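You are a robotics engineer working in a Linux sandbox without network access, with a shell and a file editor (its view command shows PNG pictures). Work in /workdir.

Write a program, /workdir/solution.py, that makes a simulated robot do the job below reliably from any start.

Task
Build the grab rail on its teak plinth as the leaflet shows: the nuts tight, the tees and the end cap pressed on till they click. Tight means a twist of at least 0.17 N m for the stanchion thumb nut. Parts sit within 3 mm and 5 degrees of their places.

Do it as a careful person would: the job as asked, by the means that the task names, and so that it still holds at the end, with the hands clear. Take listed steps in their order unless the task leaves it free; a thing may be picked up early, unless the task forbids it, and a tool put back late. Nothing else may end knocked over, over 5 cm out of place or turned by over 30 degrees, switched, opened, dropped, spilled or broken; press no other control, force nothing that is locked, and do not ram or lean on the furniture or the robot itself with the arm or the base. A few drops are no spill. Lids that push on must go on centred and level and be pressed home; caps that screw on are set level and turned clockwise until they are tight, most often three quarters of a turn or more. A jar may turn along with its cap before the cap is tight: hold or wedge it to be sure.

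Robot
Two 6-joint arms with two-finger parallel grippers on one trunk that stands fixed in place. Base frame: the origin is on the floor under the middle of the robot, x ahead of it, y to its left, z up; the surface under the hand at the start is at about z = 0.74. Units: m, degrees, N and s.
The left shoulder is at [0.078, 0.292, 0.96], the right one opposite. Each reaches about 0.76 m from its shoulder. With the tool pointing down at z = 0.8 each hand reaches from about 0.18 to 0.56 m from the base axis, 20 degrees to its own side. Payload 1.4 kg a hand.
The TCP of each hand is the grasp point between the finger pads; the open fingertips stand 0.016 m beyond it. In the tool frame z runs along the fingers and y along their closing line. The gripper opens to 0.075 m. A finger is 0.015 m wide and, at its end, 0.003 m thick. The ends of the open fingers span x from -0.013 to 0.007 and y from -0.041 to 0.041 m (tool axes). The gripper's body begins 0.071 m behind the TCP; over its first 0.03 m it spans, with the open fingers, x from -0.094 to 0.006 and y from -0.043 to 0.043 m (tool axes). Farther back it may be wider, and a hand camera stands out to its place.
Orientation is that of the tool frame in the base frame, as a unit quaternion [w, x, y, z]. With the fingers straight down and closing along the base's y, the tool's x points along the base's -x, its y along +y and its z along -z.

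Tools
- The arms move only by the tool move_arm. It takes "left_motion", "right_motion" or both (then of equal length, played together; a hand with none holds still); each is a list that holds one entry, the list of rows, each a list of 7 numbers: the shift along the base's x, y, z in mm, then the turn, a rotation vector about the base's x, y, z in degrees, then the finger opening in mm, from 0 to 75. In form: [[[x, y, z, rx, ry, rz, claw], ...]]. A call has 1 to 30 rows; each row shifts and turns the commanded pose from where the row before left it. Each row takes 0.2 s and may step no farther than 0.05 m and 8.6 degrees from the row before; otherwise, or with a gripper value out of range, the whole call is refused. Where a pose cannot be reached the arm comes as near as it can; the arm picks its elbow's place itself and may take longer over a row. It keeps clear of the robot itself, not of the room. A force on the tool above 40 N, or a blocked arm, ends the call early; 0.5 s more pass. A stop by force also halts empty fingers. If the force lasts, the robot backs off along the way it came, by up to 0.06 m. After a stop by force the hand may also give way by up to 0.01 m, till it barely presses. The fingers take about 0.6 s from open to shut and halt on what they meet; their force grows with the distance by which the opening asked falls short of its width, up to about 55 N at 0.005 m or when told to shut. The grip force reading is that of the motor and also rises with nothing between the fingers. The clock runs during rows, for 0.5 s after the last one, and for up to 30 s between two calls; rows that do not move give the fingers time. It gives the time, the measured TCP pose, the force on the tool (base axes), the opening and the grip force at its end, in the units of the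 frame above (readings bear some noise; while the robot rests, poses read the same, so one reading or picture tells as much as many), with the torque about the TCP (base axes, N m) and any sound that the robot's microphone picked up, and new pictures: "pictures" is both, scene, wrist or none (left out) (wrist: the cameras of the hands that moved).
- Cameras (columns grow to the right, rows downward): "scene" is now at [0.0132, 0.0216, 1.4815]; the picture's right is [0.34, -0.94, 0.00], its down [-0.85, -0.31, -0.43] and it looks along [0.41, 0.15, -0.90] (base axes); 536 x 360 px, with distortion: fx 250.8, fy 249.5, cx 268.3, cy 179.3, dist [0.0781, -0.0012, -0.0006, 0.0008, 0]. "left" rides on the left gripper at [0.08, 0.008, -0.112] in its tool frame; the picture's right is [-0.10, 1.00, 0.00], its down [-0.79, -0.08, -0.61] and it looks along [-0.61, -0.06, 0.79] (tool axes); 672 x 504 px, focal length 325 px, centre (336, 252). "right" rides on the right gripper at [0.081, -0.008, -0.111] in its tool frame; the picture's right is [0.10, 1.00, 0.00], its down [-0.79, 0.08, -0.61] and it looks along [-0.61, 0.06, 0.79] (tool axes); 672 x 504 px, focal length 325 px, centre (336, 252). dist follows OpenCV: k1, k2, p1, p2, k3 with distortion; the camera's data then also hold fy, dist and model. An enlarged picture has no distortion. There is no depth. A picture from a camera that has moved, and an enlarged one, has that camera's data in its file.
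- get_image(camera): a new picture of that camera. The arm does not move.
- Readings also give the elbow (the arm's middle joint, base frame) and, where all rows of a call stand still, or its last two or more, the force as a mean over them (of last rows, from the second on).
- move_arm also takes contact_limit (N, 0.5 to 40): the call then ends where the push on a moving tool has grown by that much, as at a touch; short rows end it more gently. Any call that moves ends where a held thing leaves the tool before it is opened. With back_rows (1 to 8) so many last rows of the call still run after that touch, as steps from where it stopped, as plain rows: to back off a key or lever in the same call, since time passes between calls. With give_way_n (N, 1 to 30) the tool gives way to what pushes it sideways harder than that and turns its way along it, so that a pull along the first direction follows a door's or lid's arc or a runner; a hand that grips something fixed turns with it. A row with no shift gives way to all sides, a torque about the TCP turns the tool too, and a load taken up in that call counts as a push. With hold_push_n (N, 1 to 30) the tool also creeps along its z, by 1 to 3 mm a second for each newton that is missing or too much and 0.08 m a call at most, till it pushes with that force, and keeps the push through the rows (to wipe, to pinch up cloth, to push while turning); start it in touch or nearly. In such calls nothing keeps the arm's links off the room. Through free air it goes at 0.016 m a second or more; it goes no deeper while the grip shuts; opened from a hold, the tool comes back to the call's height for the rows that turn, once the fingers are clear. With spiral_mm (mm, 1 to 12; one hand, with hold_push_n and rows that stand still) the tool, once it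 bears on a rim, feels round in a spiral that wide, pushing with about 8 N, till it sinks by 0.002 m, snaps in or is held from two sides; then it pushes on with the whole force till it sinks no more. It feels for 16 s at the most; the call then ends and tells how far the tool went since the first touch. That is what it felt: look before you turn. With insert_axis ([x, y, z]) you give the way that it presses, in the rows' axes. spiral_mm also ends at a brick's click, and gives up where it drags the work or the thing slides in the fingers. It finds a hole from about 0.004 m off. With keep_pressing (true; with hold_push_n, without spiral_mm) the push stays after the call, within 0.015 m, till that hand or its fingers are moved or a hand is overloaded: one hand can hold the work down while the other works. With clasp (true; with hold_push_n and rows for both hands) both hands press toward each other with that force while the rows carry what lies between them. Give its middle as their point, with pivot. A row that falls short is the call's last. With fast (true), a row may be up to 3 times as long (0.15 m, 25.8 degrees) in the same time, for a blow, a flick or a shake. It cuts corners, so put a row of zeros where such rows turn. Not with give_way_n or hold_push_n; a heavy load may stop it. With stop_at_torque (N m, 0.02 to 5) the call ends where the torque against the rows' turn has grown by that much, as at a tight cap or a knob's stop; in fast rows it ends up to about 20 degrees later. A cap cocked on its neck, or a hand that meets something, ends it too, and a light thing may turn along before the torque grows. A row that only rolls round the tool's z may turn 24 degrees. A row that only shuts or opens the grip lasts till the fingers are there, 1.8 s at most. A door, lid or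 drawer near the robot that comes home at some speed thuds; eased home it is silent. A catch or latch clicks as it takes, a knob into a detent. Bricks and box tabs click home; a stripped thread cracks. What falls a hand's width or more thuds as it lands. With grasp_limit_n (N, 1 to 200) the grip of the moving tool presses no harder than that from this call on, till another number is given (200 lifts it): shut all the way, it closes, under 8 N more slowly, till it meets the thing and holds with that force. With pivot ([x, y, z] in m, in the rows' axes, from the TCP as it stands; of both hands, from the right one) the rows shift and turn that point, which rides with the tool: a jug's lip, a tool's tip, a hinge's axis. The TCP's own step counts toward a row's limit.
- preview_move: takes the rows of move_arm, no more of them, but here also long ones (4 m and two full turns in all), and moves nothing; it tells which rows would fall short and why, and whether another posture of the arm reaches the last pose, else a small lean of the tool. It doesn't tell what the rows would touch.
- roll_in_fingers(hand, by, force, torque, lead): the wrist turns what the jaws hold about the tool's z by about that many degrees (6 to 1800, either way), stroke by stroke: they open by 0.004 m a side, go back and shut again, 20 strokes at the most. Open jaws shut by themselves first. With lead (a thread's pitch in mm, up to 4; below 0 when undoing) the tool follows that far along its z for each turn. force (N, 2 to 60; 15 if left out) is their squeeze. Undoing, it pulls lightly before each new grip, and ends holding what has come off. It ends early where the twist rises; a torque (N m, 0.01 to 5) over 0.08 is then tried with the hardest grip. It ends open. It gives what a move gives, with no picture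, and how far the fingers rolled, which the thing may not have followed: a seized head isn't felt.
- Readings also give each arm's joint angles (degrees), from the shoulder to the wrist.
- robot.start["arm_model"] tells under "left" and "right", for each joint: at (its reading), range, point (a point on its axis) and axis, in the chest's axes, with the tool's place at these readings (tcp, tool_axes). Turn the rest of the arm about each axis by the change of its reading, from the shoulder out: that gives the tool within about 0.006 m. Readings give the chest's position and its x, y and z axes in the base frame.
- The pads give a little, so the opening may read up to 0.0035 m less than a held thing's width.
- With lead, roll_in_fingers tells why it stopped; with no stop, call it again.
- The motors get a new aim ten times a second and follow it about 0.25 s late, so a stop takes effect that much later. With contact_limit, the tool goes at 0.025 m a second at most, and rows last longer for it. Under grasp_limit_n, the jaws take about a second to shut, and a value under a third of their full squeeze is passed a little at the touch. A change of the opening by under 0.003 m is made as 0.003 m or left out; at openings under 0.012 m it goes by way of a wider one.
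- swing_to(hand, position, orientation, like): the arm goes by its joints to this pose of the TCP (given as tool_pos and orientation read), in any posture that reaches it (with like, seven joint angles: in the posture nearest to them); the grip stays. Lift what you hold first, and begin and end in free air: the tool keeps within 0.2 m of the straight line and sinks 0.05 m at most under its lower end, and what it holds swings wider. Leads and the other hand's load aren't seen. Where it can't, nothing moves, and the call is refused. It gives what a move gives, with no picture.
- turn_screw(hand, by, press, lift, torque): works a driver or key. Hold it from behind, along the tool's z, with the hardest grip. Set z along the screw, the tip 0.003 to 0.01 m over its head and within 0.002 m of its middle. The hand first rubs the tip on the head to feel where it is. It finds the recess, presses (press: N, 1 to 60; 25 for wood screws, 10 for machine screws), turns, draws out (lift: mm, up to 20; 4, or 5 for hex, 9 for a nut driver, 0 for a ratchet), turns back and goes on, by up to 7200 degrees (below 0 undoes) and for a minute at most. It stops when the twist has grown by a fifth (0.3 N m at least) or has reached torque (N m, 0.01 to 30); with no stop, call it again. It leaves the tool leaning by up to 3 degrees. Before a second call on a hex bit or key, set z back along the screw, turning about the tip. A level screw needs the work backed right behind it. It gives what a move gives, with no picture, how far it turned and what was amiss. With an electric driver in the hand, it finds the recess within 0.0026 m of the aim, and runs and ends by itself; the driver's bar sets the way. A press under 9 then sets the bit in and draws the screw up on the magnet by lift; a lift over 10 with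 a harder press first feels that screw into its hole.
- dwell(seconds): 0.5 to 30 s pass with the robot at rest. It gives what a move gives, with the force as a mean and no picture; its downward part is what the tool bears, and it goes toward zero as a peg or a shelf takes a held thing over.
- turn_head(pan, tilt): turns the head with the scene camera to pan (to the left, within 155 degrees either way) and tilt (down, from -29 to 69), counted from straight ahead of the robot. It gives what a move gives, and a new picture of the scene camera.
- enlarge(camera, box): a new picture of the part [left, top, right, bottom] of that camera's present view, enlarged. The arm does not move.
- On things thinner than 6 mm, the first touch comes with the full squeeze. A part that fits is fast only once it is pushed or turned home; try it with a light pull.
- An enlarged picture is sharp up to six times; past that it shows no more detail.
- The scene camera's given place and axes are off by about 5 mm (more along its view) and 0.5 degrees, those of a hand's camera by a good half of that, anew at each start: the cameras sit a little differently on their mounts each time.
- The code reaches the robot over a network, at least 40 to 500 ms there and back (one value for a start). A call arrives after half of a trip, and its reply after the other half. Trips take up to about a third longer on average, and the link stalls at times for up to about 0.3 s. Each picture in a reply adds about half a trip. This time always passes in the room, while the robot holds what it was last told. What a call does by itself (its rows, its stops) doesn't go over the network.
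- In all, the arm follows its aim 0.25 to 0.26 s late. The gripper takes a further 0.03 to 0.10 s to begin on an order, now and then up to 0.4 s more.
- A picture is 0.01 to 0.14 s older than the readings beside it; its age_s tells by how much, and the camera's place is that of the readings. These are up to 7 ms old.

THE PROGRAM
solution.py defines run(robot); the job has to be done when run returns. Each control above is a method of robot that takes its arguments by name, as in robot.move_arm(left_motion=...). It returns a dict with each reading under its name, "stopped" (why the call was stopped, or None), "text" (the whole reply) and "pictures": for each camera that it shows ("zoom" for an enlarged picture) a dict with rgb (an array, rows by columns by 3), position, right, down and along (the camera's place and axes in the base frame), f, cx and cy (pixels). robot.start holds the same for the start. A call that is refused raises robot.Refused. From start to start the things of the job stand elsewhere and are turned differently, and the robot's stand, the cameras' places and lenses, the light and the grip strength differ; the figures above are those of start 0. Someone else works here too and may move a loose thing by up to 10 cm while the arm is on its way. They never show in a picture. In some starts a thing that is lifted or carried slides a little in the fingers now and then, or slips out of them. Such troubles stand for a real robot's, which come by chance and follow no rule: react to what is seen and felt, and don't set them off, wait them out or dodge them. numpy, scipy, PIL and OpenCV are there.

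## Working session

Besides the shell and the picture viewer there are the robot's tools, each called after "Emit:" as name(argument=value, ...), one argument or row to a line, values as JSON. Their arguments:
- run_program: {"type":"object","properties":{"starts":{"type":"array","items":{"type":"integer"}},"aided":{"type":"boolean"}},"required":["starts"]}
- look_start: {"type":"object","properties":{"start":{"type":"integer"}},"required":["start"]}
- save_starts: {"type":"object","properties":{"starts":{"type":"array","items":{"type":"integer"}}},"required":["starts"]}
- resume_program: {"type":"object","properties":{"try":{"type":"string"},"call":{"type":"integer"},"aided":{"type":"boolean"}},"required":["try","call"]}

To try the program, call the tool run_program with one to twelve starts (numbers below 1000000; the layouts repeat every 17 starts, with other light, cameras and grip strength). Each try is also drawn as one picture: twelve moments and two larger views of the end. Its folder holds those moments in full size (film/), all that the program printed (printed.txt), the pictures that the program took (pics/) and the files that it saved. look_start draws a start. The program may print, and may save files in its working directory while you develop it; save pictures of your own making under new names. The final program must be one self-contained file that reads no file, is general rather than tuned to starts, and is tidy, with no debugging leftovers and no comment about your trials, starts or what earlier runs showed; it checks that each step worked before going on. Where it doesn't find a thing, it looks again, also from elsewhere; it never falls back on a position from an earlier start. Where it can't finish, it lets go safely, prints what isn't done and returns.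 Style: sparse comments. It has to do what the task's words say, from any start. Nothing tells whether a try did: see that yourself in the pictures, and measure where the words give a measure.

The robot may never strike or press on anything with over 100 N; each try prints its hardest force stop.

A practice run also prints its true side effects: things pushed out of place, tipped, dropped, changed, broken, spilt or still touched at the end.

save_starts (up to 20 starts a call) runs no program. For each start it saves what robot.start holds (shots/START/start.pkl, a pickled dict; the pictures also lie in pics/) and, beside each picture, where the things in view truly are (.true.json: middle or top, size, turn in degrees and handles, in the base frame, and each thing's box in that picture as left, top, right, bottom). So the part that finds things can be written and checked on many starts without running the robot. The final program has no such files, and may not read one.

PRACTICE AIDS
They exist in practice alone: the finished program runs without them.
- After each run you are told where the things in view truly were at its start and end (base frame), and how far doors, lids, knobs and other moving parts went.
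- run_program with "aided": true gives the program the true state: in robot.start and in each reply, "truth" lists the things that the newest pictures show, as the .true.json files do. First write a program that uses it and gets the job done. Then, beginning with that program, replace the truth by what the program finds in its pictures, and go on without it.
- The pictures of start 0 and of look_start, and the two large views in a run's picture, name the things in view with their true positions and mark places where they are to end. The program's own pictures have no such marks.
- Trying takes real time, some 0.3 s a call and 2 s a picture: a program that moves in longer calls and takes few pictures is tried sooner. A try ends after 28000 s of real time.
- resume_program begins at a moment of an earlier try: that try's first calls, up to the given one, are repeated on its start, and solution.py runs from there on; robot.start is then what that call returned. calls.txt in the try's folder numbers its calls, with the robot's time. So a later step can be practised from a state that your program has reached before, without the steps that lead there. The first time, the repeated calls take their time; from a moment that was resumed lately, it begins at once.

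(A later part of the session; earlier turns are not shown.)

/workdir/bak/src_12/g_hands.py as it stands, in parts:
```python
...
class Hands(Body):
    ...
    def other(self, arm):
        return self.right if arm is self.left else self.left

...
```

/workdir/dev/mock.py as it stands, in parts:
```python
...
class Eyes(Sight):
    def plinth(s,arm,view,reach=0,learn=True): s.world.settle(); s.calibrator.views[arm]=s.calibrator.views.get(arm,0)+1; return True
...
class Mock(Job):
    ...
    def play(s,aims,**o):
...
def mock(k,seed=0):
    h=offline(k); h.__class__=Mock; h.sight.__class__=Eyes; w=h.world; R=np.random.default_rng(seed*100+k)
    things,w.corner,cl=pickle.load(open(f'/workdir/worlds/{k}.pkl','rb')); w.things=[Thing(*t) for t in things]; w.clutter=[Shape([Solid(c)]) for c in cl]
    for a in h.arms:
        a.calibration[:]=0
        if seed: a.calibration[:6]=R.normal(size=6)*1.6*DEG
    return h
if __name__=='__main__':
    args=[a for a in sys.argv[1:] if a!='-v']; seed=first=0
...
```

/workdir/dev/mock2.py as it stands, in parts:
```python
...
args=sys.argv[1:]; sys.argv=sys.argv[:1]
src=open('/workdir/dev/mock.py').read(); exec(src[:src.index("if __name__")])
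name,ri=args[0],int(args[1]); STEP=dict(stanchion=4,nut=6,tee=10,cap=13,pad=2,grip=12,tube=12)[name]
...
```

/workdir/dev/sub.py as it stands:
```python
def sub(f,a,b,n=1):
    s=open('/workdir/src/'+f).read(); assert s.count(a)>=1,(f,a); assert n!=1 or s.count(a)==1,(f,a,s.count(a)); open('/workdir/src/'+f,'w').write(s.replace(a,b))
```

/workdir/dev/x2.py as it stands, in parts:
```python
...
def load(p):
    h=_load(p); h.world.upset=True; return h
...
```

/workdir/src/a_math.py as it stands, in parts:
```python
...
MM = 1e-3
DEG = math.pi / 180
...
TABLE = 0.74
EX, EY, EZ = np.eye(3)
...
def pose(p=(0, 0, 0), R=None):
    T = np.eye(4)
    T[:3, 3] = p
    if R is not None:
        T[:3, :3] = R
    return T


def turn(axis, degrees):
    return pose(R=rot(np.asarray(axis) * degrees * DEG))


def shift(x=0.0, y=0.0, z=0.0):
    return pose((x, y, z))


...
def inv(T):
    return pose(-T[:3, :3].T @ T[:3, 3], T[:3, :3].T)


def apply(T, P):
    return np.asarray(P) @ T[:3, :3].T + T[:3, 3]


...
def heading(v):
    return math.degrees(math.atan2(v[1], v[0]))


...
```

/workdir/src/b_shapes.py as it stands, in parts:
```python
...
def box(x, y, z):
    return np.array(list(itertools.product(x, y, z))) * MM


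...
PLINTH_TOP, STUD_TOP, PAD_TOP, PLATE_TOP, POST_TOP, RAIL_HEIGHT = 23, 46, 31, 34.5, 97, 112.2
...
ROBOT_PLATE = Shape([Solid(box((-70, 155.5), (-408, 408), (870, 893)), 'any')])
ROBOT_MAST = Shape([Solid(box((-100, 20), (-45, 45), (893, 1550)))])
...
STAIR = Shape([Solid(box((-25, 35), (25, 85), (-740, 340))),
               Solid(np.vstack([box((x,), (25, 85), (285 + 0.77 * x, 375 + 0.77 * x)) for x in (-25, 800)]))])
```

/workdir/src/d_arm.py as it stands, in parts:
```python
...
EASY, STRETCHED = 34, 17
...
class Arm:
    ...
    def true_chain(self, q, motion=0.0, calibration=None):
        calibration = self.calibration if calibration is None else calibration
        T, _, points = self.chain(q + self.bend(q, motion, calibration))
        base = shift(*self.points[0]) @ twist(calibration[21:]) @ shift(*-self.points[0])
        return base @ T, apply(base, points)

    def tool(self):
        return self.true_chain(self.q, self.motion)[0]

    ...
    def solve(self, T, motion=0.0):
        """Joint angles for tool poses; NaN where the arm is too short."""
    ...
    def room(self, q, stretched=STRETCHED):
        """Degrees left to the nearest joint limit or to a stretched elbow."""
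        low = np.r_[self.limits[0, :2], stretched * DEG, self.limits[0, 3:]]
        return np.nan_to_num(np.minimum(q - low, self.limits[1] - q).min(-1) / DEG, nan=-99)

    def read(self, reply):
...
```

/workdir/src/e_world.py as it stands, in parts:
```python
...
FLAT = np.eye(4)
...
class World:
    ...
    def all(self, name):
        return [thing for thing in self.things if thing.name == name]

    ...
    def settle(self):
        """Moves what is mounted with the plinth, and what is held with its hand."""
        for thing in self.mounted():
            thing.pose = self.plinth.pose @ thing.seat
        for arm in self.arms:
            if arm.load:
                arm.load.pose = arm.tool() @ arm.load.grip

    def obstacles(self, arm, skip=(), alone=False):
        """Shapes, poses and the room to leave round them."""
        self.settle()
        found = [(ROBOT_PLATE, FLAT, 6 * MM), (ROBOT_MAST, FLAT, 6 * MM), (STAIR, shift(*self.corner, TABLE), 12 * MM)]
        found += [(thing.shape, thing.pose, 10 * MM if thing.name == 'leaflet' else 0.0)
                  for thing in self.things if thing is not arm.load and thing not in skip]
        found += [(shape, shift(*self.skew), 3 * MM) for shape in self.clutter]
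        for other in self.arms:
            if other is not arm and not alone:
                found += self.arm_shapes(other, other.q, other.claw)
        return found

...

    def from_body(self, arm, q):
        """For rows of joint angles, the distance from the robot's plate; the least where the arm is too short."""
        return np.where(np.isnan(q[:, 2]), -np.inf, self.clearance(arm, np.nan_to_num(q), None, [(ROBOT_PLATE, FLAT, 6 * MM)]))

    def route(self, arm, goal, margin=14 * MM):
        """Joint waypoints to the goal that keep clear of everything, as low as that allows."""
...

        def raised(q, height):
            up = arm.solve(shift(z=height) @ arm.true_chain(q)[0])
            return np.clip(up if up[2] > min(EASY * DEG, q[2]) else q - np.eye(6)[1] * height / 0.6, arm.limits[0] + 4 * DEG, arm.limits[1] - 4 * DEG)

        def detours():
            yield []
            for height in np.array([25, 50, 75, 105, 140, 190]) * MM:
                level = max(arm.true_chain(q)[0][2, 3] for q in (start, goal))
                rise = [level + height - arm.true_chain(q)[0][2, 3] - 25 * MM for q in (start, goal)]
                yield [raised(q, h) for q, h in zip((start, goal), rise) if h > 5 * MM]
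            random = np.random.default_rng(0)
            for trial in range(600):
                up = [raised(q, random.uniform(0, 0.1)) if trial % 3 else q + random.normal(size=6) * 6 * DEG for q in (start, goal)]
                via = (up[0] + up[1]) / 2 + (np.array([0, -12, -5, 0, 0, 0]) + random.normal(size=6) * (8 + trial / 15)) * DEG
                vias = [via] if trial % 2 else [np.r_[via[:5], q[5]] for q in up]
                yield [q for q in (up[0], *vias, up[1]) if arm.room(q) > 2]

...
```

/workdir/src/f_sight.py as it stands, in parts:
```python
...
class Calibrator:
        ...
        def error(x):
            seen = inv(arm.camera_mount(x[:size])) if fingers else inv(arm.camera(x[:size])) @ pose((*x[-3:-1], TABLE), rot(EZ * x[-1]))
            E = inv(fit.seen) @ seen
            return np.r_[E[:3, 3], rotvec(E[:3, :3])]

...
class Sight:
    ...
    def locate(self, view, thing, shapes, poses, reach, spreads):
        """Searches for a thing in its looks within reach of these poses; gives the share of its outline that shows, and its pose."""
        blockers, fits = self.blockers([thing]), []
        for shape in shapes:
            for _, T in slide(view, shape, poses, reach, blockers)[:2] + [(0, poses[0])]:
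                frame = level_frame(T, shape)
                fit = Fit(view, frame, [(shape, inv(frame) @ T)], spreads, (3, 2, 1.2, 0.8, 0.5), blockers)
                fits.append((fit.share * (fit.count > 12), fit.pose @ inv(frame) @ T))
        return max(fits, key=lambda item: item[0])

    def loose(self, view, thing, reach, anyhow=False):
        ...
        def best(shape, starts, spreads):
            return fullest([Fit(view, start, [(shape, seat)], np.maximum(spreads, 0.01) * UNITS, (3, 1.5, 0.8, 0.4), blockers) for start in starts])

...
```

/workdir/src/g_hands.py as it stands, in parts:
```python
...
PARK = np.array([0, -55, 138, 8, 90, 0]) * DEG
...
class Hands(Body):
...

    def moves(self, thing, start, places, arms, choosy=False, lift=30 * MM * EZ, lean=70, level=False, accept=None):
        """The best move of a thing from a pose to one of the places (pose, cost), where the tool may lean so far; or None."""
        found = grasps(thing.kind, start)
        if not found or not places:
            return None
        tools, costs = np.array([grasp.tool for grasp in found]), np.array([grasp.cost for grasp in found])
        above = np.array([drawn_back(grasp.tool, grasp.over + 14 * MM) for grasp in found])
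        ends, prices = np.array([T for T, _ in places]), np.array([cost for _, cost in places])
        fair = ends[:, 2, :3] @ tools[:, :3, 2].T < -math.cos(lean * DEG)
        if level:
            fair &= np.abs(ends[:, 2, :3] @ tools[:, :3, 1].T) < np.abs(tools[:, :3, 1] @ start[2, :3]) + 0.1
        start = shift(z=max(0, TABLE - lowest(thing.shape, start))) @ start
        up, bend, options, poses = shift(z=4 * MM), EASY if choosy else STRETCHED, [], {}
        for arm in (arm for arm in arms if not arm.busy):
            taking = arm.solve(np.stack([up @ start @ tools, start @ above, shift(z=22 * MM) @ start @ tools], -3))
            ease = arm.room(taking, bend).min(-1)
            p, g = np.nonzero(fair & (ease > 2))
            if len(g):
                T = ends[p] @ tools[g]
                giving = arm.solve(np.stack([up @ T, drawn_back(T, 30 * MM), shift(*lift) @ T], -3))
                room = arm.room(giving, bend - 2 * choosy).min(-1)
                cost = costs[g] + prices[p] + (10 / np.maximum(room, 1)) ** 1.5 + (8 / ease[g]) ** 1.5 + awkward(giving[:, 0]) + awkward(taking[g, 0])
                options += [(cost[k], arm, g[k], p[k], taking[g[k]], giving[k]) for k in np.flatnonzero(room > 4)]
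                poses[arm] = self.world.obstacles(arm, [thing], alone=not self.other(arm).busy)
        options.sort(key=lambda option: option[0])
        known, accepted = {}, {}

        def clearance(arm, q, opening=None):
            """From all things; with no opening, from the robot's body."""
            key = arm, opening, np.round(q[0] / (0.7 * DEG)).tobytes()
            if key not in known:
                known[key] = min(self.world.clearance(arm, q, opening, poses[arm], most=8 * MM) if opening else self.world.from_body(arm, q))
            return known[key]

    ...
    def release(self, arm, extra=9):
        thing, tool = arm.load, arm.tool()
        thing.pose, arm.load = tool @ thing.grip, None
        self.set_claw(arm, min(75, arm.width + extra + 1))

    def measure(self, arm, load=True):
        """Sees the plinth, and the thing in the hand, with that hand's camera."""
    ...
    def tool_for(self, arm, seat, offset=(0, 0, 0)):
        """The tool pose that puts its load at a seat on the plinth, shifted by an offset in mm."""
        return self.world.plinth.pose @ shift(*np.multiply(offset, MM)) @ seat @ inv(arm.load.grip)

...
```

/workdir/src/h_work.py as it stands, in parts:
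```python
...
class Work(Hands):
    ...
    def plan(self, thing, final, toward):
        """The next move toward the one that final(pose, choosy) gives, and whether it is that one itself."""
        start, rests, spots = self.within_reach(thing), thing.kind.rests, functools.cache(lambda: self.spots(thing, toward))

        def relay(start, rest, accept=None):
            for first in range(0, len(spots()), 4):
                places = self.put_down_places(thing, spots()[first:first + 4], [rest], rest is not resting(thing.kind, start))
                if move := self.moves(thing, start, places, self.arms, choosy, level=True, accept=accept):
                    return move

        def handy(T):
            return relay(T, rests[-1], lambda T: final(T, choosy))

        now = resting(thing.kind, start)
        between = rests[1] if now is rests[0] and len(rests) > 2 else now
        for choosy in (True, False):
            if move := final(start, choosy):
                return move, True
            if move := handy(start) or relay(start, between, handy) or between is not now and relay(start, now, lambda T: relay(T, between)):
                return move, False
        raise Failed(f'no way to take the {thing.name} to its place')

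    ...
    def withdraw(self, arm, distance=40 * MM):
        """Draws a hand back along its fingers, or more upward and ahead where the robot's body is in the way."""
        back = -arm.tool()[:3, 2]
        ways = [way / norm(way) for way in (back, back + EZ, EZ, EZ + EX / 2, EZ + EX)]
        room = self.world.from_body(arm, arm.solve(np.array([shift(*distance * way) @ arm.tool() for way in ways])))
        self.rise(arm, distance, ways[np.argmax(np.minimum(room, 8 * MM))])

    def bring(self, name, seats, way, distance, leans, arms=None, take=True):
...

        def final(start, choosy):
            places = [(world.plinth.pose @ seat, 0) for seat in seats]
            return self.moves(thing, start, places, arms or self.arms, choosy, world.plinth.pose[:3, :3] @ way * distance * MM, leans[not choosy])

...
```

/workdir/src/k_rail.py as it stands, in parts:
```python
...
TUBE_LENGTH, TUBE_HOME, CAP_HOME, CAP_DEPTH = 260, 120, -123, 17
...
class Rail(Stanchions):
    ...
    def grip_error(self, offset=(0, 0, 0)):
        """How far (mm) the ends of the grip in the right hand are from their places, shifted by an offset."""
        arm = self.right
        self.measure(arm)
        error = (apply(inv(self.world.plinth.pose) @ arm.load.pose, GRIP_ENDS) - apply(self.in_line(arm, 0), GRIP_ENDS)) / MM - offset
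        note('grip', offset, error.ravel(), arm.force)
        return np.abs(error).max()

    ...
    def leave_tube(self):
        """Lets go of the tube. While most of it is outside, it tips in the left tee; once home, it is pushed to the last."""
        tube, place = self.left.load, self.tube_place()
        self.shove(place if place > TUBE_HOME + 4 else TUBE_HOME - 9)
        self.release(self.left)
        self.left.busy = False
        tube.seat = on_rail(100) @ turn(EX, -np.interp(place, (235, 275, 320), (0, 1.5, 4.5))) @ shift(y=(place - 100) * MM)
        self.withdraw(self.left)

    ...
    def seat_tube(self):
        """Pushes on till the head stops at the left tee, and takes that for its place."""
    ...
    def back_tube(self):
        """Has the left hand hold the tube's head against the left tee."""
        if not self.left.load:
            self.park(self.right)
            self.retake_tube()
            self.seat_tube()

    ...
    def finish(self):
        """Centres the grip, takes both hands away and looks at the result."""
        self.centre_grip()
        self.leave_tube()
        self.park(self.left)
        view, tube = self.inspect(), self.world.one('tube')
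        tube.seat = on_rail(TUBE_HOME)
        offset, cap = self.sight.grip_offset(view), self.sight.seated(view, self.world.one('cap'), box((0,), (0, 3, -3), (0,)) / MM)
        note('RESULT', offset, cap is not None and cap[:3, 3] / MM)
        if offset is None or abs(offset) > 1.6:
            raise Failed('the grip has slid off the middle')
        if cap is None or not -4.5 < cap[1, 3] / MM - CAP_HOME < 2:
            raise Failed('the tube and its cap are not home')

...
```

```bash
cd /workdir && sed -n 120,128p src/b_shapes.py && cat > dev/p7.py <<'EOF'
src=open('/workdir/dev/mock.py').read(); exec(src[:src.index("if __name__")])
def from_ck(path):
    h=load(path); h.__class__=Mock; h.sight.__class__=Eyes; return h
if __name__=='__main__':
    h=from_ck('076_start315/ck_9.pkl'); w=h.world
    for t in w.things:
        if t.seat is None: print(t.name,np.round(t.middle/MM),round(heading(t.pose[:3,0])))
    print(w.corner,[(np.round(c.low/MM),np.round(c.high/MM)) for c in w.clutter])
    a=h.right; h.left.q=PARK.copy()
    a.q=np.radians([4.7,74.4,40.9,68.8,74.9,86.6]); nut=[t for t in w.all('nut') if t.seat is None][0]
    T=a.tool(); nut.pose=pose((*T[:2,3],TABLE)); nut.grip=inv(T)@nut.pose; a.load=nut; a.width=23.2
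    a.q=np.radians([4.7,74.1,38.9,72.6,74.9,86.6]); w.settle()
    obs=w.obstacles(a); load_=(nut.shape,nut.grip)
    for o in obs: 
        c=w.clearance(a,a.q,a.width,[o],load_)[0]/MM; print([k for k,v in globals().items() if v is o[0]][:1],round(c,1))
    seat=shift(-.05,-.1,.041)
    for yaw in range(0,360,20):
        g=a.solve(h.tool_for(a,seat@turn(EZ,yaw),EZ*(STUD_TOP-41+20)))
        if a.room(g)>2:
            t=time.time()
            try: r=len(w.route(a,g))
            except Failed: r='FAIL'
            print(yaw,np.round(g/DEG),round(w.clearance(a,g,a.width,obs,load_)[0]/MM,1),r,round(time.time()-t,1))
EOF
python3 dev/p7.py
```

```text
             + [Solid(box((x - half, x + half), (55 * a - 6, 55 * a + 6), (6, top)))
                for a in SIDES for x, half, top in ((-29, 20, 26), (29, 25, 31))])
LEAFLET = Shape([Solid(np.vstack([box((-96, 96), (-210, 210), (0,)), box((0,), (-210, 210), (265,))]), 'any')])

ROBOT_PLATE = Shape([Solid(box((-70, 155.5), (-408, 408), (870, 893)), 'any')])
ROBOT_MAST = Shape([Solid(box((-100, 20), (-45, 45), (893, 1550)))])
# The stair's handrail and its post, from the table's near left corner.
STAIR = Shape([Solid(box((-25, 35), (25, 85), (-740, 340))),
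               Solid(np.vstack([box((x,), (25, 85), (285 + 0.77 * x, 375 + 0.77 * x)) for x in (-25, 800)]))])
plinth [300.  82. 766.] 2
tube [399.  90. 763.] -1
grip [456.  82. 769.] 0
rest [428.  82. 755.] 0
nut [ 555. -165.  747.] 0
tee [ 331. -191.  755.] 164
tee [357. 300. 755.] 21
cap [448. -73. 753.] 0
[0.13 0.46] [(array([ 484., -147.,  740.]), array([ 809.,  402., 1010.])), (array([ 478., -525.,  740.]), array([ 668., -432., 1010.])), (array([ 249., -461.,  740.]), array([ 308., -276.,  780.])), (array([ 332., -456.,  740.]), array([ 392., -275.,  780.])), (array([ 180., -525.,  740.]), array([ 362., -477.,  780.])), (array([ 192., -458.,  740.]), array([ 220., -276.,  780.]))]
['ROBOT_PLATE'] 11.4
['ROBOT_MAST'] 11.4
['STAIR'] 11.4
['PLINTH'] 11.4
['PAD'] 11.4
['PAD'] 11.4
['STANCHION'] 11.4
['STANCHION'] 11.4
['NUT'] 11.4
['TUBE'] 11.4
['GRIP'] 11.4
['REST'] 11.4
['NUT'] 11.4
['NUT'] 11.4
['TEE'] 11.4
['TEE'] 11.4
['CAP'] 11.4
[] 2.5
[] 11.4
[] 11.4
[] 11.4
[] 11.4
[] 11.4
[] 11.4
[] 11.4
['PALM'] 11.4
['LENS'] 11.4
['BALL'] 11.4
['BALL'] 11.4
['BALL'] 11.4
['BALL'] 11.4
['BALL'] 11.4
['BALL'] 11.4
['BALL'] 11.4
['BALL'] 11.4
['BALL'] 11.4
['BALL'] 11.4
['BALL'] 11.4
20 [ 39.  21. 121.  38.  75. 100.] 9.2 4 2.6
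40 [ 39.  28. 111.  47.  75.  79.] -1.6 4 12.9
60 [ 41.  34. 101.  56.  77.  60.] -2.9 FAIL 21.7
80 [44. 40. 92. 63. 80. 43.] 1.9 FAIL 22.7
100 [47. 44. 84. 69. 83. 27.] -3.0 4 13.2
120 [51. 46. 80. 72. 87. 11.] -1.8 4 1.6
140 [55. 47. 79. 73. 92. -4.] 9.1 4 1.7
160 [ 59.  45.  82.  70.  96. -20.] 15.2 4 7.2
180 [ 63.  41.  89.  65. 100. -36.] 18.7 4 7.7
200 [ 66.  36.  97.  59. 103. -53.] -9.5 4 27.6
220 [ 68.  30. 107.  50. 105. -71.] -17.5 FAIL 32.8
240 [ 69.  23. 118.  41. 106. -91.] -17.6 FAIL 35.1
260 [  68.   17.  127.   32.  104. -113.] -17.6 3 22.3
```

```bash
cd /workdir && cat dev/ends.py; ls -t /tmp/*.txt | head; for f in $(grep -l "^30[0-9]:" /tmp/*.txt dev/*.txt 2>/dev/null); do echo $f; python3 dev/ends.py $f; done; cat > dev/p8.py <<'EOF'
src=open('/workdir/dev/p7.py').read(); exec(src[:src.index("if __name__=='__main__':\n    h=from")])
h=from_ck('076_start214/ck_10.pkl'); w=h.world; a=h.left
print(w.corner)
st=[(STAIR,shift(*w.corner,TABLE),0)]
for q in ([-23.9,70.6,51.2,50.4,48.5,94.7],[-23.5,72,53.4,45.6,46.6,95.5],[-26.9,69.6,52,52.9,46.4,91.2],[-28.7,68.9,47.1,62.7,46.7,86.4],[-22.1,50.7,86.3,44.6,66.3,74.4],[-24.3,47.7,83.3,52,66.7,72.1]):
    print(q,w.clearance(a,np.radians(q),None,st,most=.1)/MM)
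EOF
python3 dev/p8.py
```

```text
# usage: python3 dev/ends.py file  (lines: start: "truly, at the end" text) -> errors in the plinth's frame
import re,sys,numpy as np
want={'stanchion pad':[(0,100,27),(0,-100,27)],'rail stanchion':[(0,100,64),(0,-100,64)],'tee fitting':[(0,100,102.2),(0,-100,102.2)],
 'stanchion thumb nut':[(a,b,41.5) for a in(50,-50) for b in(100,-100)],'leather grip':[(0,0,112.2)],'grab rail tube':[(0,2.6,112.2)],'rail end cap':[(0,-135.7,112.2)]}
for l in open(sys.argv[1]):
    s,l=l.split(':',1)
    T=[(n.strip(),np.array(eval(p))*1e3,float(a)) for n,p,a in re.findall(r'([a-z ]+) middle (\[[^]]*\]), turned (-?[\d.]+)',l)]
    _,c,a=T[0]; a=np.radians((a+180)%180-90); R=np.array([[np.cos(a),-np.sin(a),0],[np.sin(a),np.cos(a),0],[0,0,1]]); c[2]=740
    out={}; worst=0
    for n,p,t in T:
        if n in want:
            e=min(((p-c)@R-w for w in np.array(want[n])),key=np.linalg.norm); out.setdefault(n.split()[-1],[]).append(np.linalg.norm(e))
            if n.split()[-1] not in('nut','cap'): worst=max(worst,abs((t-T[0][2]+45)%90-45))
    print(s,' '.join('%s(%d) %.1f'%(k,len(v),max(v)) for k,v in out.items()),'turn',worst)
/tmp/e075.txt
/tmp/m2.txt
/tmp/m1.txt
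/tmp/mock2.txt
/tmp/s2.txt
/tmp/s1.txt
/tmp/m0.txt
/tmp/e075.txt
300 pad(2) 1.0 stanchion(2) 1.3 grip(1) 2.4 tube(1) 1.6 fitting(2) 1.3 nut(4) 0.6 cap(1) 1.4 turn 0
301 pad(2) 1.3 stanchion(2) 1.3 grip(1) 2.4 tube(1) 1.6 fitting(2) 1.3 nut(4) 1.8 cap(1) 1.3 turn 1.0
302 pad(2) 1.6 stanchion(2) 1.2 grip(1) 2.4 tube(1) 1.3 fitting(2) 1.3 nut(4) 0.6 cap(1) 1.8 turn 1.0
303 pad(2) 1.2 stanchion(2) 1.1 grip(1) 2.4 tube(1) 1.3 fitting(2) 1.1 nut(4) 1.7 cap(1) 2.0 turn 1.0
304 pad(2) 1.0 stanchion(2) 1.0 grip(1) 2.6 tube(1) 1.5 fitting(2) 1.0 nut(4) 1.3 cap(1) 1.4 turn 0
305 pad(2) 1.5 stanchion(2) 1.2 grip(1) 2.4 tube(1) 1.3 fitting(2) 1.2 nut(4) 0.8 cap(1) 1.6 turn 0
306 pad(2) 0.9 stanchion(2) 1.2 grip(1) 2.2 tube(1) 1.3 fitting(2) 0.9 nut(4) 1.0 cap(1) 1.3 turn 1.0
307 pad(2) 1.4 stanchion(2) 1.0 grip(1) 2.4 tube(1) 1.7 fitting(2) 1.0 nut(4) 1.1 cap(1) 2.7 turn 1.0
308 pad(2) 1.2 stanchion(2) 1.2 grip(1) 2.4 tube(1) 1.6 fitting(2) 1.3 nut(4) 0.9 cap(1) 2.2 turn 0
309 pad(2) 0.7 stanchion(2) 0.7 grip(1) 2.2 tube(1) 1.3 fitting(2) 0.7 nut(4) 1.0 cap(1) 1.8 turn 1.0
[0.26 0.51]
[-23.9, 70.6, 51.2, 50.4, 48.5, 94.7] [28.21]
[-23.5, 72, 53.4, 45.6, 46.6, 95.5] [17.31]
[-26.9, 69.6, 52, 52.9, 46.4, 91.2] [17.64]
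[-28.7, 68.9, 47.1, 62.7, 46.7, 86.4] [2.13]
[-22.1, 50.7, 86.3, 44.6, 66.3, 74.4] [35.21]
[-24.3, 47.7, 83.3, 52, 66.7, 72.1] [23.7]
```

```bash
cd /workdir && cp -r src bak/src_15 && cat > /tmp/ed.py <<'EOF'
exec(open('/workdir/dev/sub.py').read())
# the stair counts wherever the robot's plate does
sub('e_world.py','''    def obstacles(self, arm, skip=(), alone=False):
        """Shapes, poses and the room to leave round them."""
        self.settle()
        found = [(ROBOT_PLATE, FLAT, 6 * MM), (ROBOT_MAST, FLAT, 6 * MM), (STAIR, shift(*self.corner, TABLE), 12 * MM)]
        found += [(thing.shape, thing.pose, 10 * MM if thing.name == 'leaflet' else 0.0)
                  for thing in self.things if thing is not arm.load and thing not in skip]
        found += [(shape, shift(*self.skew), 3 * MM) for shape in self.clutter]
''','''    def fixtures(self):
        return [(ROBOT_PLATE, FLAT, 6 * MM), (ROBOT_MAST, FLAT, 6 * MM), (STAIR, shift(*self.corner, TABLE), 12 * MM)]

    def obstacles(self, arm, skip=(), alone=False, tight=False):
        """Shapes, poses and the room to leave round them."""
        self.settle()
        found = self.fixtures() + [(shape, shift(*self.skew), (1 if tight else 3) * MM) for shape in self.clutter]
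        found += [(thing.shape, thing.pose, (3 if tight else 10) * MM * (thing.name == 'leaflet'))
                  for thing in self.things if thing is not arm.load and thing not in skip]
''')
sub('e_world.py','''    def from_body(self, arm, q):
        """For rows of joint angles, the distance from the robot's plate; the least where the arm is too short."""
        return np.where(np.isnan(q[:, 2]), -np.inf, self.clearance(arm, np.nan_to_num(q), None, [(ROBOT_PLATE, FLAT, 6 * MM)]))
''','''    def from_fixtures(self, arm, q):
        """For rows of joint angles, the distance from the robot's body and the stair; the least where the arm is too short."""
        return np.where(np.isnan(q[:, 2]), -np.inf, self.clearance(arm, np.nan_to_num(q), None, self.fixtures()))
''')
sub('e_world.py','''        def raised(q, height):
            up = arm.solve(shift(z=height) @ arm.true_chain(q)[0])
''','''        def raised(q, height, aside=(0, 0)):
            up = arm.solve(shift(*aside, height) @ arm.true_chain(q)[0])
''')
sub('e_world.py','''            random = np.random.default_rng(0)
            for trial in range(600):
                up = [raised(q, random.uniform(0, 0.1)) if trial % 3 else q + random.normal(size=6) * 6 * DEG for q in (start, goal)]
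                via = (up[0] + up[1]) / 2 + (np.array([0, -12, -5, 0, 0, 0]) + random.normal(size=6) * (8 + trial / 15)) * DEG
''','''            outs = [way_out(q, least) for q, least in zip((start, goal), ends)]
            yield outs
            for height in np.array([40, 80, 130]) * MM:
                yield [outs[0], *(raised(q, height) for q in outs), outs[1]]
            random = np.random.default_rng(0)
            for trial in range(600):
                up = [raised(q, random.uniform(0, 0.1)) if trial % 3 else q + random.normal(size=6) * 6 * DEG for q in (start, goal)]
                up = outs if trial % 5 < 2 else up
                via = (up[0] + up[1]) / 2 + (np.array([0, -12, -5, 0, 0, 0]) + random.normal(size=6) * (8 + trial / 15)) * DEG
                # With the hand leant far to a side, the wrist is near a dead point.
                via[4] = np.clip(via[4], 45 * DEG, 135 * DEG)
''')
sub('e_world.py','''        def detours():
''','''        def way_out(q, least):
            """The posture a little way off to which the room grows best."""
            others = [raised(q, height, aside) for height in (20 * MM, 60 * MM) for aside in box((0, -35, 35), (0, -35, 35), (0,))[:, :2]]
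            lines = np.linspace(q, np.nan_to_num(others), 7, axis=1)[:, 1:]
            room = self.clearance(arm, lines.reshape(-1, 6), claw, obstacles, load).reshape(-1, 6)
            return others[np.argmax(np.minimum(room - np.minimum(least + np.arange(1, 7) * 2.5 * MM, margin), 0).min(1) + room[:, -1] / 10)]

        def detours():
''')
sub('g_hands.py','''places, arms, choosy=False, lift=30 * MM * EZ, lean=70, level=False, accept=None):
        """The best move of a thing from a pose to one of the places (pose, cost), where the tool may lean so far; or None."""
''','''places, arms, need=1, lift=30 * MM * EZ, lean=70, level=False, accept=None):
        """The best move of a thing from a pose to one of the places (pose, cost), where the tool may lean so far; or None.

        At need 1 the arm may be stretched; at need 2 it may also pass closer by what stands about."""
''')
sub('g_hands.py','EASY if choosy else STRETCHED','STRETCHED if need else EASY')
sub('g_hands.py','bend - 2 * choosy','bend - 2 * (not need)')
sub('g_hands.py','self.world.obstacles(arm, [thing], alone=not self.other(arm).busy)','self.world.obstacles(arm, [thing], not self.other(arm).busy, need > 1)')
sub('g_hands.py',"with no opening, from the robot's body.","with no opening, from the fixtures.")
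sub('g_hands.py','self.world.from_body(arm, q))','self.world.from_fixtures(arm, q))')
sub('h_work.py','final(pose, choosy)','final(pose, need)')
sub('h_work.py','self.arms, choosy, level=True','self.arms, need, level=True')
sub('h_work.py','final(T, choosy))','final(T, need))')
sub('h_work.py','''for choosy in (True, False):
            if move := final(start, choosy):''','''for need in range(3):
            if move := final(start, need):''')
sub('h_work.py','def final(start, choosy):','def final(start, need):')
sub('h_work.py','arms or self.arms, choosy, world.plinth.pose[:3, :3] @ way * distance * MM, leans[not choosy])','arms or self.arms, need, world.plinth.pose[:3, :3] @ way * distance * MM, leans[need > 0])')
sub('h_work.py','''or more upward and ahead where the robot's body is in the way."""''','''or more upward and aside where the robot's body or the stair is in the way."""''')
sub('h_work.py','EZ + EX / 2, EZ + EX)]','EZ + EX / 2, EZ + EX, EZ - EY / 2, EZ - EY)]')
sub('h_work.py','self.world.from_body(','self.world.from_fixtures(')
# a tube is not taken for an edge that runs beside it
sub('f_sight.py','''                fits.append((fit.share * (fit.count > 12), fit.pose @ inv(frame) @ T))
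        return max(fits, key=lambda item: item[0])
''','''                T = fit.pose @ inv(frame) @ T
                # Any straight edge beside it may pass for the tube.
                aside = abs(apply(inv(poses[0]) @ T, shape.middle)[0]) / MM * (thing.name == 'tube')
                fits.append((fit.share * (fit.count > 12), T, 0.015 * max(0, aside - 5)))
        return max(fits, key=lambda item: item[0] - item[2])[:2]
''')
# the finish
sub('k_rail.py','''        self.release(self.left)
        self.left.busy = False
''','''        if place <= TUBE_HOME + 4:
            self.play({self.left: self.left.q[None]})
        self.release(self.left, 14)
        self.left.busy = False
''')
sub('k_rail.py','''        arm = self.right
        self.back_tube()
        for tries''','''        arm = self.right
        self.back_tube()
        self.seat_tube()
        for tries''')
sub('k_rail.py','abs(offset) > 1.6','abs(offset) > 1.4')
sub('k_rail.py','''        """How far (mm) the ends of the grip in the right hand are from their places, shifted by an offset."""
        arm = self.right
        self.measure(arm)
''','''        """How far (mm) the ends of the grip in the right hand are off the line of the tees, shifted by an offset."""
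        arm, before = self.right, self.right.load.grip
        self.measure(arm)
        # The tees hide its ends, so it does not show how far along it lies.
        arm.load.grip = arm.load.grip @ shift(y=(inv(arm.load.grip) @ before)[1, 3])
        self.world.settle()
''')
sub('k_rail.py','return np.abs(error).max()','return np.abs(error[:, ::2]).max()')
EOF
python3 /tmp/ed.py && grep -n "choosy\|from_body" src/* dev/mock.py dev/harness.py; grep -n "def box" -A4 src/*.py; python3 dev/p7.py | tail -14; grep -h "grip (0, 0, 0)" runs/076_*/all.txt | cut -c1-140 | head -40
```

```text
src/b_shapes.py:64:def box(x, y, z):
src/b_shapes.py-65-    return np.array(list(itertools.product(x, y, z))) * MM
src/b_shapes.py-66-
src/b_shapes.py-67-
src/b_shapes.py-68-def rounded_box(x, y, z, radius):
['BALL'] 11.4
20 [ 39.  21. 121.  38.  75. 100.] 9.2 5 0.5
40 [ 39.  28. 111.  47.  75.  79.] -1.6 5 0.5
60 [ 41.  34. 101.  56.  77.  60.] -2.9 5 0.5
80 [44. 40. 92. 63. 80. 43.] 1.9 4 0.6
100 [47. 44. 84. 69. 83. 27.] -3.0 5 0.5
120 [51. 46. 80. 72. 87. 11.] -1.8 5 0.8
140 [55. 47. 79. 73. 92. -4.] 9.1 4 4.5
160 [ 59.  45.  82.  70.  96. -20.] 15.2 4 4.8
180 [ 63.  41.  89.  65. 100. -36.] 18.7 5 0.9
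200 [ 66.  36.  97.  59. 103. -53.] -9.5 5 0.9
220 [ 68.  30. 107.  50. 105. -71.] -17.5 FAIL 36.2
240 [ 69.  23. 118.  41. 106. -91.] -17.6 FAIL 37.0
260 [  68.   17.  127.   32.  104. -113.] -17.6 FAIL 37.1
[721 1337s] grip (0, 0, 0) [-0.6 -0.2 -2.1 -0.9 -0.2 -0.8] [ 0.5 -1.1 -0.2]
[724 1341s] grip (0, 0, 0) [-1.1 -0.5  0.1 -1.1 -0.5  0. ] [ 0.5 -0.1 -0.5]
[728 1345s] grip (0, 0, 0) [-1.  -4.4  0.6 -0.7 -4.4 -1.1] [0.3 0.4 0.2]
[753 1561s] grip (0, 0, 0) [ 1.1 -1.2  2.6  1.4 -1.2  2.8] [-1.4 -2.1 -0.7]
[756 1566s] grip (0, 0, 0) [-0.3 -4.1 -1.4  1.  -4.1 -3.8] [-3.9 -7.9 -0.9]
[759 1571s] grip (0, 0, 0) [ 0.1 -2.  -6.3 -0.4 -2.1 -7.2] [-3.  -6.1 -1.1]
[762 1575s] grip (0, 0, 0) [-0.4 -3.  -5.4  1.6 -3.  -9.3] [1.4 2.9 0.4]
[765 1580s] grip (0, 0, 0) [-1.  -3.3 -6.9 -0.5 -3.3 -9.9] [-1.9 -2.5 -0.5]
[807 1657s] grip (0, 0, 0) [-1.3 -2.3  1.2 -1.5 -2.3  0.9] [ 1.   1.1 -0.5]
[810 1662s] grip (0, 0, 0) [ 1.3 -3.  -0.8  0.4 -3.  -0.5] [-0.4  0.8 -0.4]
[813 1668s] grip (0, 0, 0) [-0.3  0.5 -1.3 -0.3  0.5 -1. ] [ 0.7  2.2 -0.1]
[833 1698s] grip (0, 0, 0) [ 0.9 -2.6  3.7 -0.2 -2.5  5.5] [-1.2 -2.6 -0.3]
[750 1501s] grip (0, 0, 0) [-1.4 -2.  -0.6 -0.6 -1.9 -3. ] [ 0.  -1.  -0.8]
[753 1505s] grip (0, 0, 0) [-1.9 -2.1 -1.9 -1.9 -2.1  0.3] [-1.5 -3.5 -0.6]
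[756 1509s] grip (0, 0, 0) [ 0.7 -1.2  0.9  0.9 -1.1  3. ] [-1.2 -3.2 -1. ]
[759 1514s] grip (0, 0, 0) [-1.1 -0.5 -0.4 -1.6 -0.4  5.4] [ 0.7  0.8 -1.2]
[762 1518s] grip (0, 0, 0) [ 0.3 -0.  -1.2  0.3 -0.  -1.5] [-2.1 -3.7 -0.5]
[779 1541s] grip (0, 0, 0) [-0.3 -0.5  1.7 -0.7 -0.5  2.7] [ 0.3 -0.3  0.5]
[669 1446s] grip (0, 0, 0) [ 0.1 -1.3 -1.5 -0.3 -1.3 -2.2] [2.8 5.5 0.1]
[672 1450s] grip (0, 0, 0) [ 1.  -3.8 -1.3  1.5 -3.8 -1.5] [-1.8 -3.  -0.3]
[675 1455s] grip (0, 0, 0) [ 0.3 -4.2 -0.9  0.4 -4.2 -1.7] [1.8 3.1 0.6]
[678 1458s] grip (0, 0, 0) [ 2.  -5.2  1.5  2.5 -5.2  1.4] [-1.8 -4.1 -1.8]
[681 1462s] grip (0, 0, 0) [ 3.  -5.2  1.7  4.1 -5.2 -0.5] [0.3 1.4 0.1]
[725 1541s] grip (0, 0, 0) [ 0.4 -0.5 -0.1  0.3 -0.5  0.5] [ 3.   5.9 -0.7]
[749 1574s] grip (0, 0, 0) [ 0.1 -1.1  6.9  0.6 -1.1  5.6] [-0.2  0.  -0.1]
[787 1643s] grip (0, 0, 0) [-0.4 -0.2  0.8 -1.  -0.2  0.6] [-1.2 -1.3  0.3]
[791 1649s] grip (0, 0, 0) [-0.5 -0.7  0.7 -1.  -0.7  0.2] [1.5 2.3 0.7]
[620 1291s] grip (0, 0, 0) [-1.6  0.3 -1.3 -2.4  0.3 -1.2] [-0.1 -0.6 -0.8]
[623 1294s] grip (0, 0, 0) [-0.5 -0.6  0.8  0.  -0.6 -0.1] [-0.5 -1.4 -0.4]
[641 1322s] grip (0, 0, 0) [ 0.4 -1.7  2.8 -1.8 -1.7  5.1] [-2.2 -5.6 -0.3]
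[725 1530s] grip (0, 0, 0) [-1.3 -0.8 -1.3  0.  -0.8 -0.7] [-1.2  0.9 -0.1]
[728 1534s] grip (0, 0, 0) [ 0.  -1.2 -1.8 -0.3 -1.2 -0.4] [ 0.1 -0.5  0.2]
[731 1538s] grip (0, 0, 0) [0.5 0.1 0.9 0.1 0.1 0.5] [-1.2 -1.  -0.5]
[735 1544s] grip (0, 0, 0) [ 0.4 -0.4  0.6  0.  -0.4  0.7] [ 0.  -1.3 -1.1]
[599 1208s] grip (0, 0, 0) [-1.6  0.5  1.5 -1.6  0.5  1.1] [ 1.   0.3 -1.6]
[602 1212s] grip (0, 0, 0) [0.4 1.8 2.  0.7 1.8 0.7] [-0.9 -0.7 -0.8]
[605 1215s] grip (0, 0, 0) [ 0.4 -0.   1.4  0.6 -0.   1.2] [-0.3 -0.9 -0.3]
[620 1236s] grip (0, 0, 0) [ 0.5 -3.3  2.8  0.8 -3.3  2.8] [-0.2 -0.8 -1. ]
[553 1106s] grip (0, 0, 0) [-1.1  1.1 -1.8 -1.   1.1 -2.5] [0.3 0.4 0.6]
[556 1110s] grip (0, 0, 0) [-0.9 -2.4 -0.2 -0.9 -2.4  3.2] [ 0.5 -0.3 -0.7]
```

```bash
cd /workdir && awk -F'[][ ]' '$2>=742 && $2<=770' runs/076_start209/all.txt | grep -v "   part" | cut -c1-200 | head -70; awk '$1>=744 && $1<=768' runs/076_start209/moves.txt | cut -c1-150; grep -n "def lag_log" -A12 dev/harness.py
```

```text
[743 1549s]    travel right grip [ 0.3  0.7 -1.2  0.8  0.   0.2] [ 58.5  54.6  46.1  55.5 111.3 -38.6]
[744 1549s]    fit plinth share 0.70 n 214 [ 1.6 -1.8  1.2] [-0.3  0.1  0.2]
[744 1549s]    fit grip share 0.88 n 100 [-1.1 -0.4  0.1] [-0.  -2.6  0.7]
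[744 1549s]    TRUTH right grip rel [ 0.9  0.1 -1. ] plinth [13.  -1.3  3.4] yaw 93
[745 1552s]    run 1 [-1.1 -1.3  0.2] [  6. -38. -54.   4.  26. -21.]
[746 1552s]    fit plinth share 0.64 n 236 [-0.2  0.1  1.2] [-0.   0.1 -0. ]
[746 1552s]    fit grip share 0.89 n 99 [-0.1  0.1  0.3] [ 0.  -0.1 -0.1]
[746 1552s]    TRUTH right grip rel [ 0.8 -0.2 -0.3] plinth [12.5 -0.8  3.4] yaw 92
[746 1552s] line_up 0 [-0.4 -2.3 36.1 -0.2 -2.3 36. ] [ 0.1 -0.5  0.1]
[747 1554s]    run 2 [-0.7  1.3  1.8] [ -8.  59. 164. 123.  25.   9.]
[748 1554s]    fit plinth share 0.64 n 227 [ 0.1 -0.2  0.7] [-0.1  0.1  0. ]
[748 1554s]    fit grip share 0.90 n 101 [ 0. -0. -0.] [0.  0.1 0.1]
[748 1554s]    TRUTH right grip rel [ 1.   0.2 -0.7] plinth [12.5 -1.   3.1] yaw 92
[748 1554s] line_up 1 [-0.1  1.  39.4 -0.3  1.  39.9] [-0.2 -0.3 -0.1]
[750 1558s]    fit plinth share 0.69 n 247 [0.1 0.1 1.4] [-0.1 -0.1 -0.1]
[750 1558s]    fit grip share 0.89 n 78 [-0.5 -0.1 -0.3] [ 0.  -1.   0.1]
[750 1558s]    TRUTH right grip rel [ 1.3  0.7 -0.5] plinth [12.3 -0.8  3.6] yaw 92
[751 1560s]    run 3 [ 0.8 -0.3  2. ] [ 10. -16.  15.  17.  11.  22.]
[753 1561s]    fit plinth share 0.60 n 235 [ 1.  -0.5  1.1] [-0.1 -0.2 -0. ]
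[753 1561s]    fit plinth share 0.60 n 235 [ 1.1 -1.5  1.1] [-0.1 -0.2 -0. ]
[753 1561s]    fit grip share 0.90 n 70 [ 0.1 -0.  -0.3] [-0.  0.  0.]
[753 1561s]    TRUTH right grip rel [ 1.  -0.1  0.4] plinth [12.9 -1.4  3.4] yaw 92
[753 1561s] grip (0, 0, 0) [ 1.1 -1.2  2.6  1.4 -1.2  2.8] [-1.4 -2.1 -0.7]
[754 1566s]    run 4 [-0.4 -0.2 -2. ] [ -4. -19. -87. -80. -11. -14.]
[756 1566s]    fit plinth share 0.69 n 282 [ 1.  -0.7  0. ] [-0.3  0.1 -0.2]
[756 1566s]    fit grip share 0.75 n 55 [ 1.7 -0.  -0.5] [-0.   0.9 -0.2]
[756 1566s]    fit grip share 0.71 n 48 [ 4.6 -0.1 -0.3] [ 0.  -2.8  0.7]
[756 1566s]    fit grip share 0.64 n 43 [ 2.8 -0.3 -1.6] [0.  3.1 1.4]
[756 1566s]    fit grip share 0.56 n 47 [0.4 0.2 1.7] [ 0.  -3.9 -1.1]
[756 1566s]    fit grip share 0.65 n 44 [ 4.1  0.3 -3.4] [ 0.  -2.4  0.6]
[756 1566s]    fit grip share 0.56 n 35 [ 0.6  0.8 -0.9] [0.  2.1 1.6]
[756 1566s]    fit grip share 0.58 n 49 [ 0.1  0.4 -2.1] [-0.  -4.4 -1. ]
[756 1566s]    fit grip share 0.57 n 39 [ 1.9 -0.2 -0.9] [-0.  -2.  -1.6]
[756 1566s]    fit grip share 0.58 n 38 [ 0.6 -0.2 -0.7] [-0.   5.2 -1.8]
[756 1566s]    fit grip share 0.57 n 47 [ 1.5  0.5 -6.5] [-0.  -4.5 -0.9]
[756 1566s]    fit grip share 0.78 n 56 [ 1.9 -0.  -0.5] [-0.   1.2 -0.2]
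[756 1566s]    fit grip share 0.71 n 47 [-1.1 -0.2 -0.5] [-0.   4.8  1. ]
[756 1566s]    fit grip share 0.79 n 62 [3.2 0.4 1.5] [-0.  -4.6 -0.9]
[756 1566s]    fit grip share 0.77 n 61 [ 3.   0.5 -3.4] [-0.   4.1 -0.9]
[756 1566s]    fit grip share 0.70 n 39 [-1.   0.1 -4.3] [0.  6.1 0.7]
[756 1566s]    fit grip share 0.75 n 59 [ 3.4  0.5 -2.8] [-0.  -4.8 -0.9]
[756 1566s]    fit grip share 0.56 n 33 [ 1.5 -0.2 -1.7] [-0.  -1.5 -1.6]
[756 1566s]    fit grip share 0.49 n 29 [ 0.7 -0.5  0.4] [-0.   2.7 -2. ]
[756 1566s]    fit grip share 0.59 n 44 [ 0.6  0.1 -3.9] [-0.  -7.3 -1.2]
[756 1566s]    fit grip share 0.73 n 59 [-0.8  0.1 -0.2] [ 0.   5.  -1.1]
[756 1566s]    fit grip share 0.62 n 37 [-0.5 -0.1 -1.3] [0.  2.4 1.6]
[756 1566s]    fit grip share 0.74 n 61 [-0.6  0.1 -0.3] [-0.  -3.7 -1.1]
[756 1566s]    fit grip share 0.75 n 50 [ 0.2  0.5 -3.8] [-0.   4.1 -0.9]
[756 1566s]    fit grip share 0.43 n 23 [-0.1 -0.2 -0.5] [0.  0.4 0.4]
[756 1566s]    fit grip share 0.72 n 58 [-0.2  0.2 -4.8] [-0.  -3.8 -1.1]
[756 1566s]    fit grip share 0.57 n 36 [ 1.8 -0.3 -2. ] [-0.  -1.7 -1.5]
[756 1566s]    fit grip share 0.50 n 31 [ 0.2 -0.6  0.5] [-0.   3.1 -2. ]
[756 1566s]    fit grip share 0.48 n 31 [-0.  -0.4 -4.6] [-0.  -6.7 -1.5]
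[756 1566s]    TRUTH right grip rel [ 1.2 -1.9  0.1] plinth [13.  -1.5  2.8] yaw 92
[756 1566s] grip (0, 0, 0) [-0.3 -4.1 -1.4  1.  -4.1 -3.8] [-3.9 -7.9 -0.9]
[757 1570s]    run 5 [-0.9 -1.5 -5.5] [  -7.    7. -114.  -85.  -25.    8.]
[759 1571s]    fit plinth share 0.60 n 245 [0.1 0.1 0.3] [-0.1 -0.1  0.1]
[759 1571s]    fit plinth share 0.62 n 255 [-2.   0.7  0. ] [-0.3  0.3  2.2]
[759 1571s]    fit grip share 0.85 n 57 [-1.3  0.   0.2] [-0.  -0.3 -0. ]
[759 1571s]    TRUTH right grip rel [ 0.9  0.1 -0. ] plinth [12.2 -1.   2.9] yaw 92
[759 1571s] grip (0, 0, 0) [ 0.1 -2.  -6.3 -0.4 -2.1 -7.2] [-3.  -6.1 -1.1]
[760 1574s]    run 6 [-0.7 -2.5 -6.4] [   7.    9. -121.  -77.   -3.    1.]
[762 1575s]    fit plinth share 0.60 n 245 [ 0.5 -0.4 -0. ] [-0.1 -0.   0. ]
[762 1575s]    fit plinth share 0.62 n 255 [-2.5  0.4 -0.1] [-0.1  0.   2.5]
[762 1575s]    fit grip share 0.88 n 58 [-0.2  0.1  0.6] [ 0.   1.2 -0.2]
[762 1575s]    TRUTH right grip rel [ 1.5  0.1 -0.7] plinth [12.7 -1.4  2.6] yaw 92
[762 1575s] grip (0, 0, 0) [-0.4 -3.  -5.4  1.6 -3.  -9.3] [1.4 2.9 0.4]
[763 1579s]    run 7 [-1.2 -1.7 -5.3] [ 4. 53.  4. 32. 18. -7.]
[765 1580s]    fit plinth share 0.68 n 282 [-0.   0.2  0.2] [-0.  0. -0.]
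[765 1580s]    fit grip share 0.84 n 51 [0.1 0.1 0.4] [ 0.   0.5 -0.1]
745 r [58.6, 57.4, 0.0, 44.4, 56.8, 112.5, -38.2] [0.4177, 0.116, 0.8959] [4.6, 8.6, 0.5] 0.0311 ROWS 9 
747 r [58.8, 58.2, 0.0, 42.4, 57.9, 112.5, -38.3] [0.4176, 0.1186, 0.898] [2.2, 2.1, 0.5] 0.0311 ROWS 8 
749 r [58.8, 57.5, 0.0, 50.7, 49.8, 112.6, -38.1] [0.4176, 0.1186, 0.8679] [3.3, 8.0, 0.9] 0.0311 ROWS 10 
751 r [58.8, 59.3, 0.0, 48.7, 51.2, 113.3, -38.1] [0.4187, 0.1172, 0.8615] [2.1, 2.7, -0.3] 0.0311 ROWS 8 
752 r [58.7, 59.4, 0.0, 48.6, 51.5, 113.2, -38.1] [0.4191, 0.116, 0.8612] [-1.4, -2.1, -0.7] 0.0311 ROWS 1 
754 r [58.9, 59.2, 0.0, 50.0, 49.9, 113.5, -37.9] [0.4183, 0.1168, 0.8571] [1.8, 1.8, -0.2] 0.0311 ROWS 8 
755 r [58.8, 59.4, 0.0, 50.0, 50.3, 113.6, -37.9] [0.4181, 0.1156, 0.8558] [-3.9, -7.9, -0.9] 0.0311 ROWS 1 
757 r [58.8, 59.1, 0.0, 51.2, 48.7, 113.1, -38.2] [0.4181, 0.1171, 0.8528] [1.9, 2.0, -0.6] 0.0311 ROWS 8 
758 r [58.8, 59.2, 0.0, 51.1, 49.0, 113.1, -38.2] [0.4179, 0.1161, 0.8514] [-3.0, -6.1, -1.1] 0.0311 ROWS 1 
760 r [58.7, 59.2, 0.0, 50.9, 49.4, 113.0, -37.9] [0.4179, 0.1154, 0.852] [-2.7, -5.2, -1.5] 0.0311 ROWS 8 
761 r [58.6, 59.2, 0.0, 51.0, 49.3, 112.9, -37.9] [0.4186, 0.1145, 0.8519] [1.4, 2.9, 0.4] 0.0311 ROWS 1 
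763 r [58.5, 57.8, 0.0, 53.3, 47.5, 112.0, -38.3] [0.4176, 0.1153, 0.8532] [2.2, -0.6, -1.1] 0.0311 ROWS 8 
764 r [58.5, 57.7, 0.0, 53.9, 47.1, 112.1, -38.3] [0.4168, 0.1144, 0.8509] [-1.9, -2.5, -0.5] 0.0311 ROWS 1 
766 r [58.5, 57.6, 0.0, 46.3, 55.4, 111.8, -38.4] [0.4167, 0.1148, 0.8848] [0.2, 0.2, -2.3] 0.0311 ROWS 4 
767 r [0.1, -55.8, 0.0, 138.7, 8.5, 90.2, 0.3] [0.3365, -0.2996, 1.1482] [1.0, -0.8, 2.8] 0.0311 ROWS 19 
86:def lag_log(arm,k): print(arm.name[0],arm.load.name if arm.load else '-',arm.run_ups,*np.round(np.r_[arm.q/DEG,arm.sides,(arm.aim-arm.q)/DEG],3),file=LAG,flush=True)
87-def boot(robot,pattern):
88-    global SPY
89-    SPY=robot=Spy(robot); s=os.getcwd().split('start')[-1]
90-    return restore('/workdir/runs/'+pattern%s,robot)
91-def rel_truth(h,thing):
92-    t=nearest_truth(thing); P=nearest_truth(h.world.plinth)
93-    return t and P and ((np.array(t['centre'])-P['centre'])/MM,t['yaw'],t.get('tilt'))
94-_restore=restore
95-def restore(path,robot):
96-    h=_restore(path,robot)
97-    for a in h.arms: a.__dict__.setdefault('busy',False)
98-    for t in h.world.all('tee'):
```

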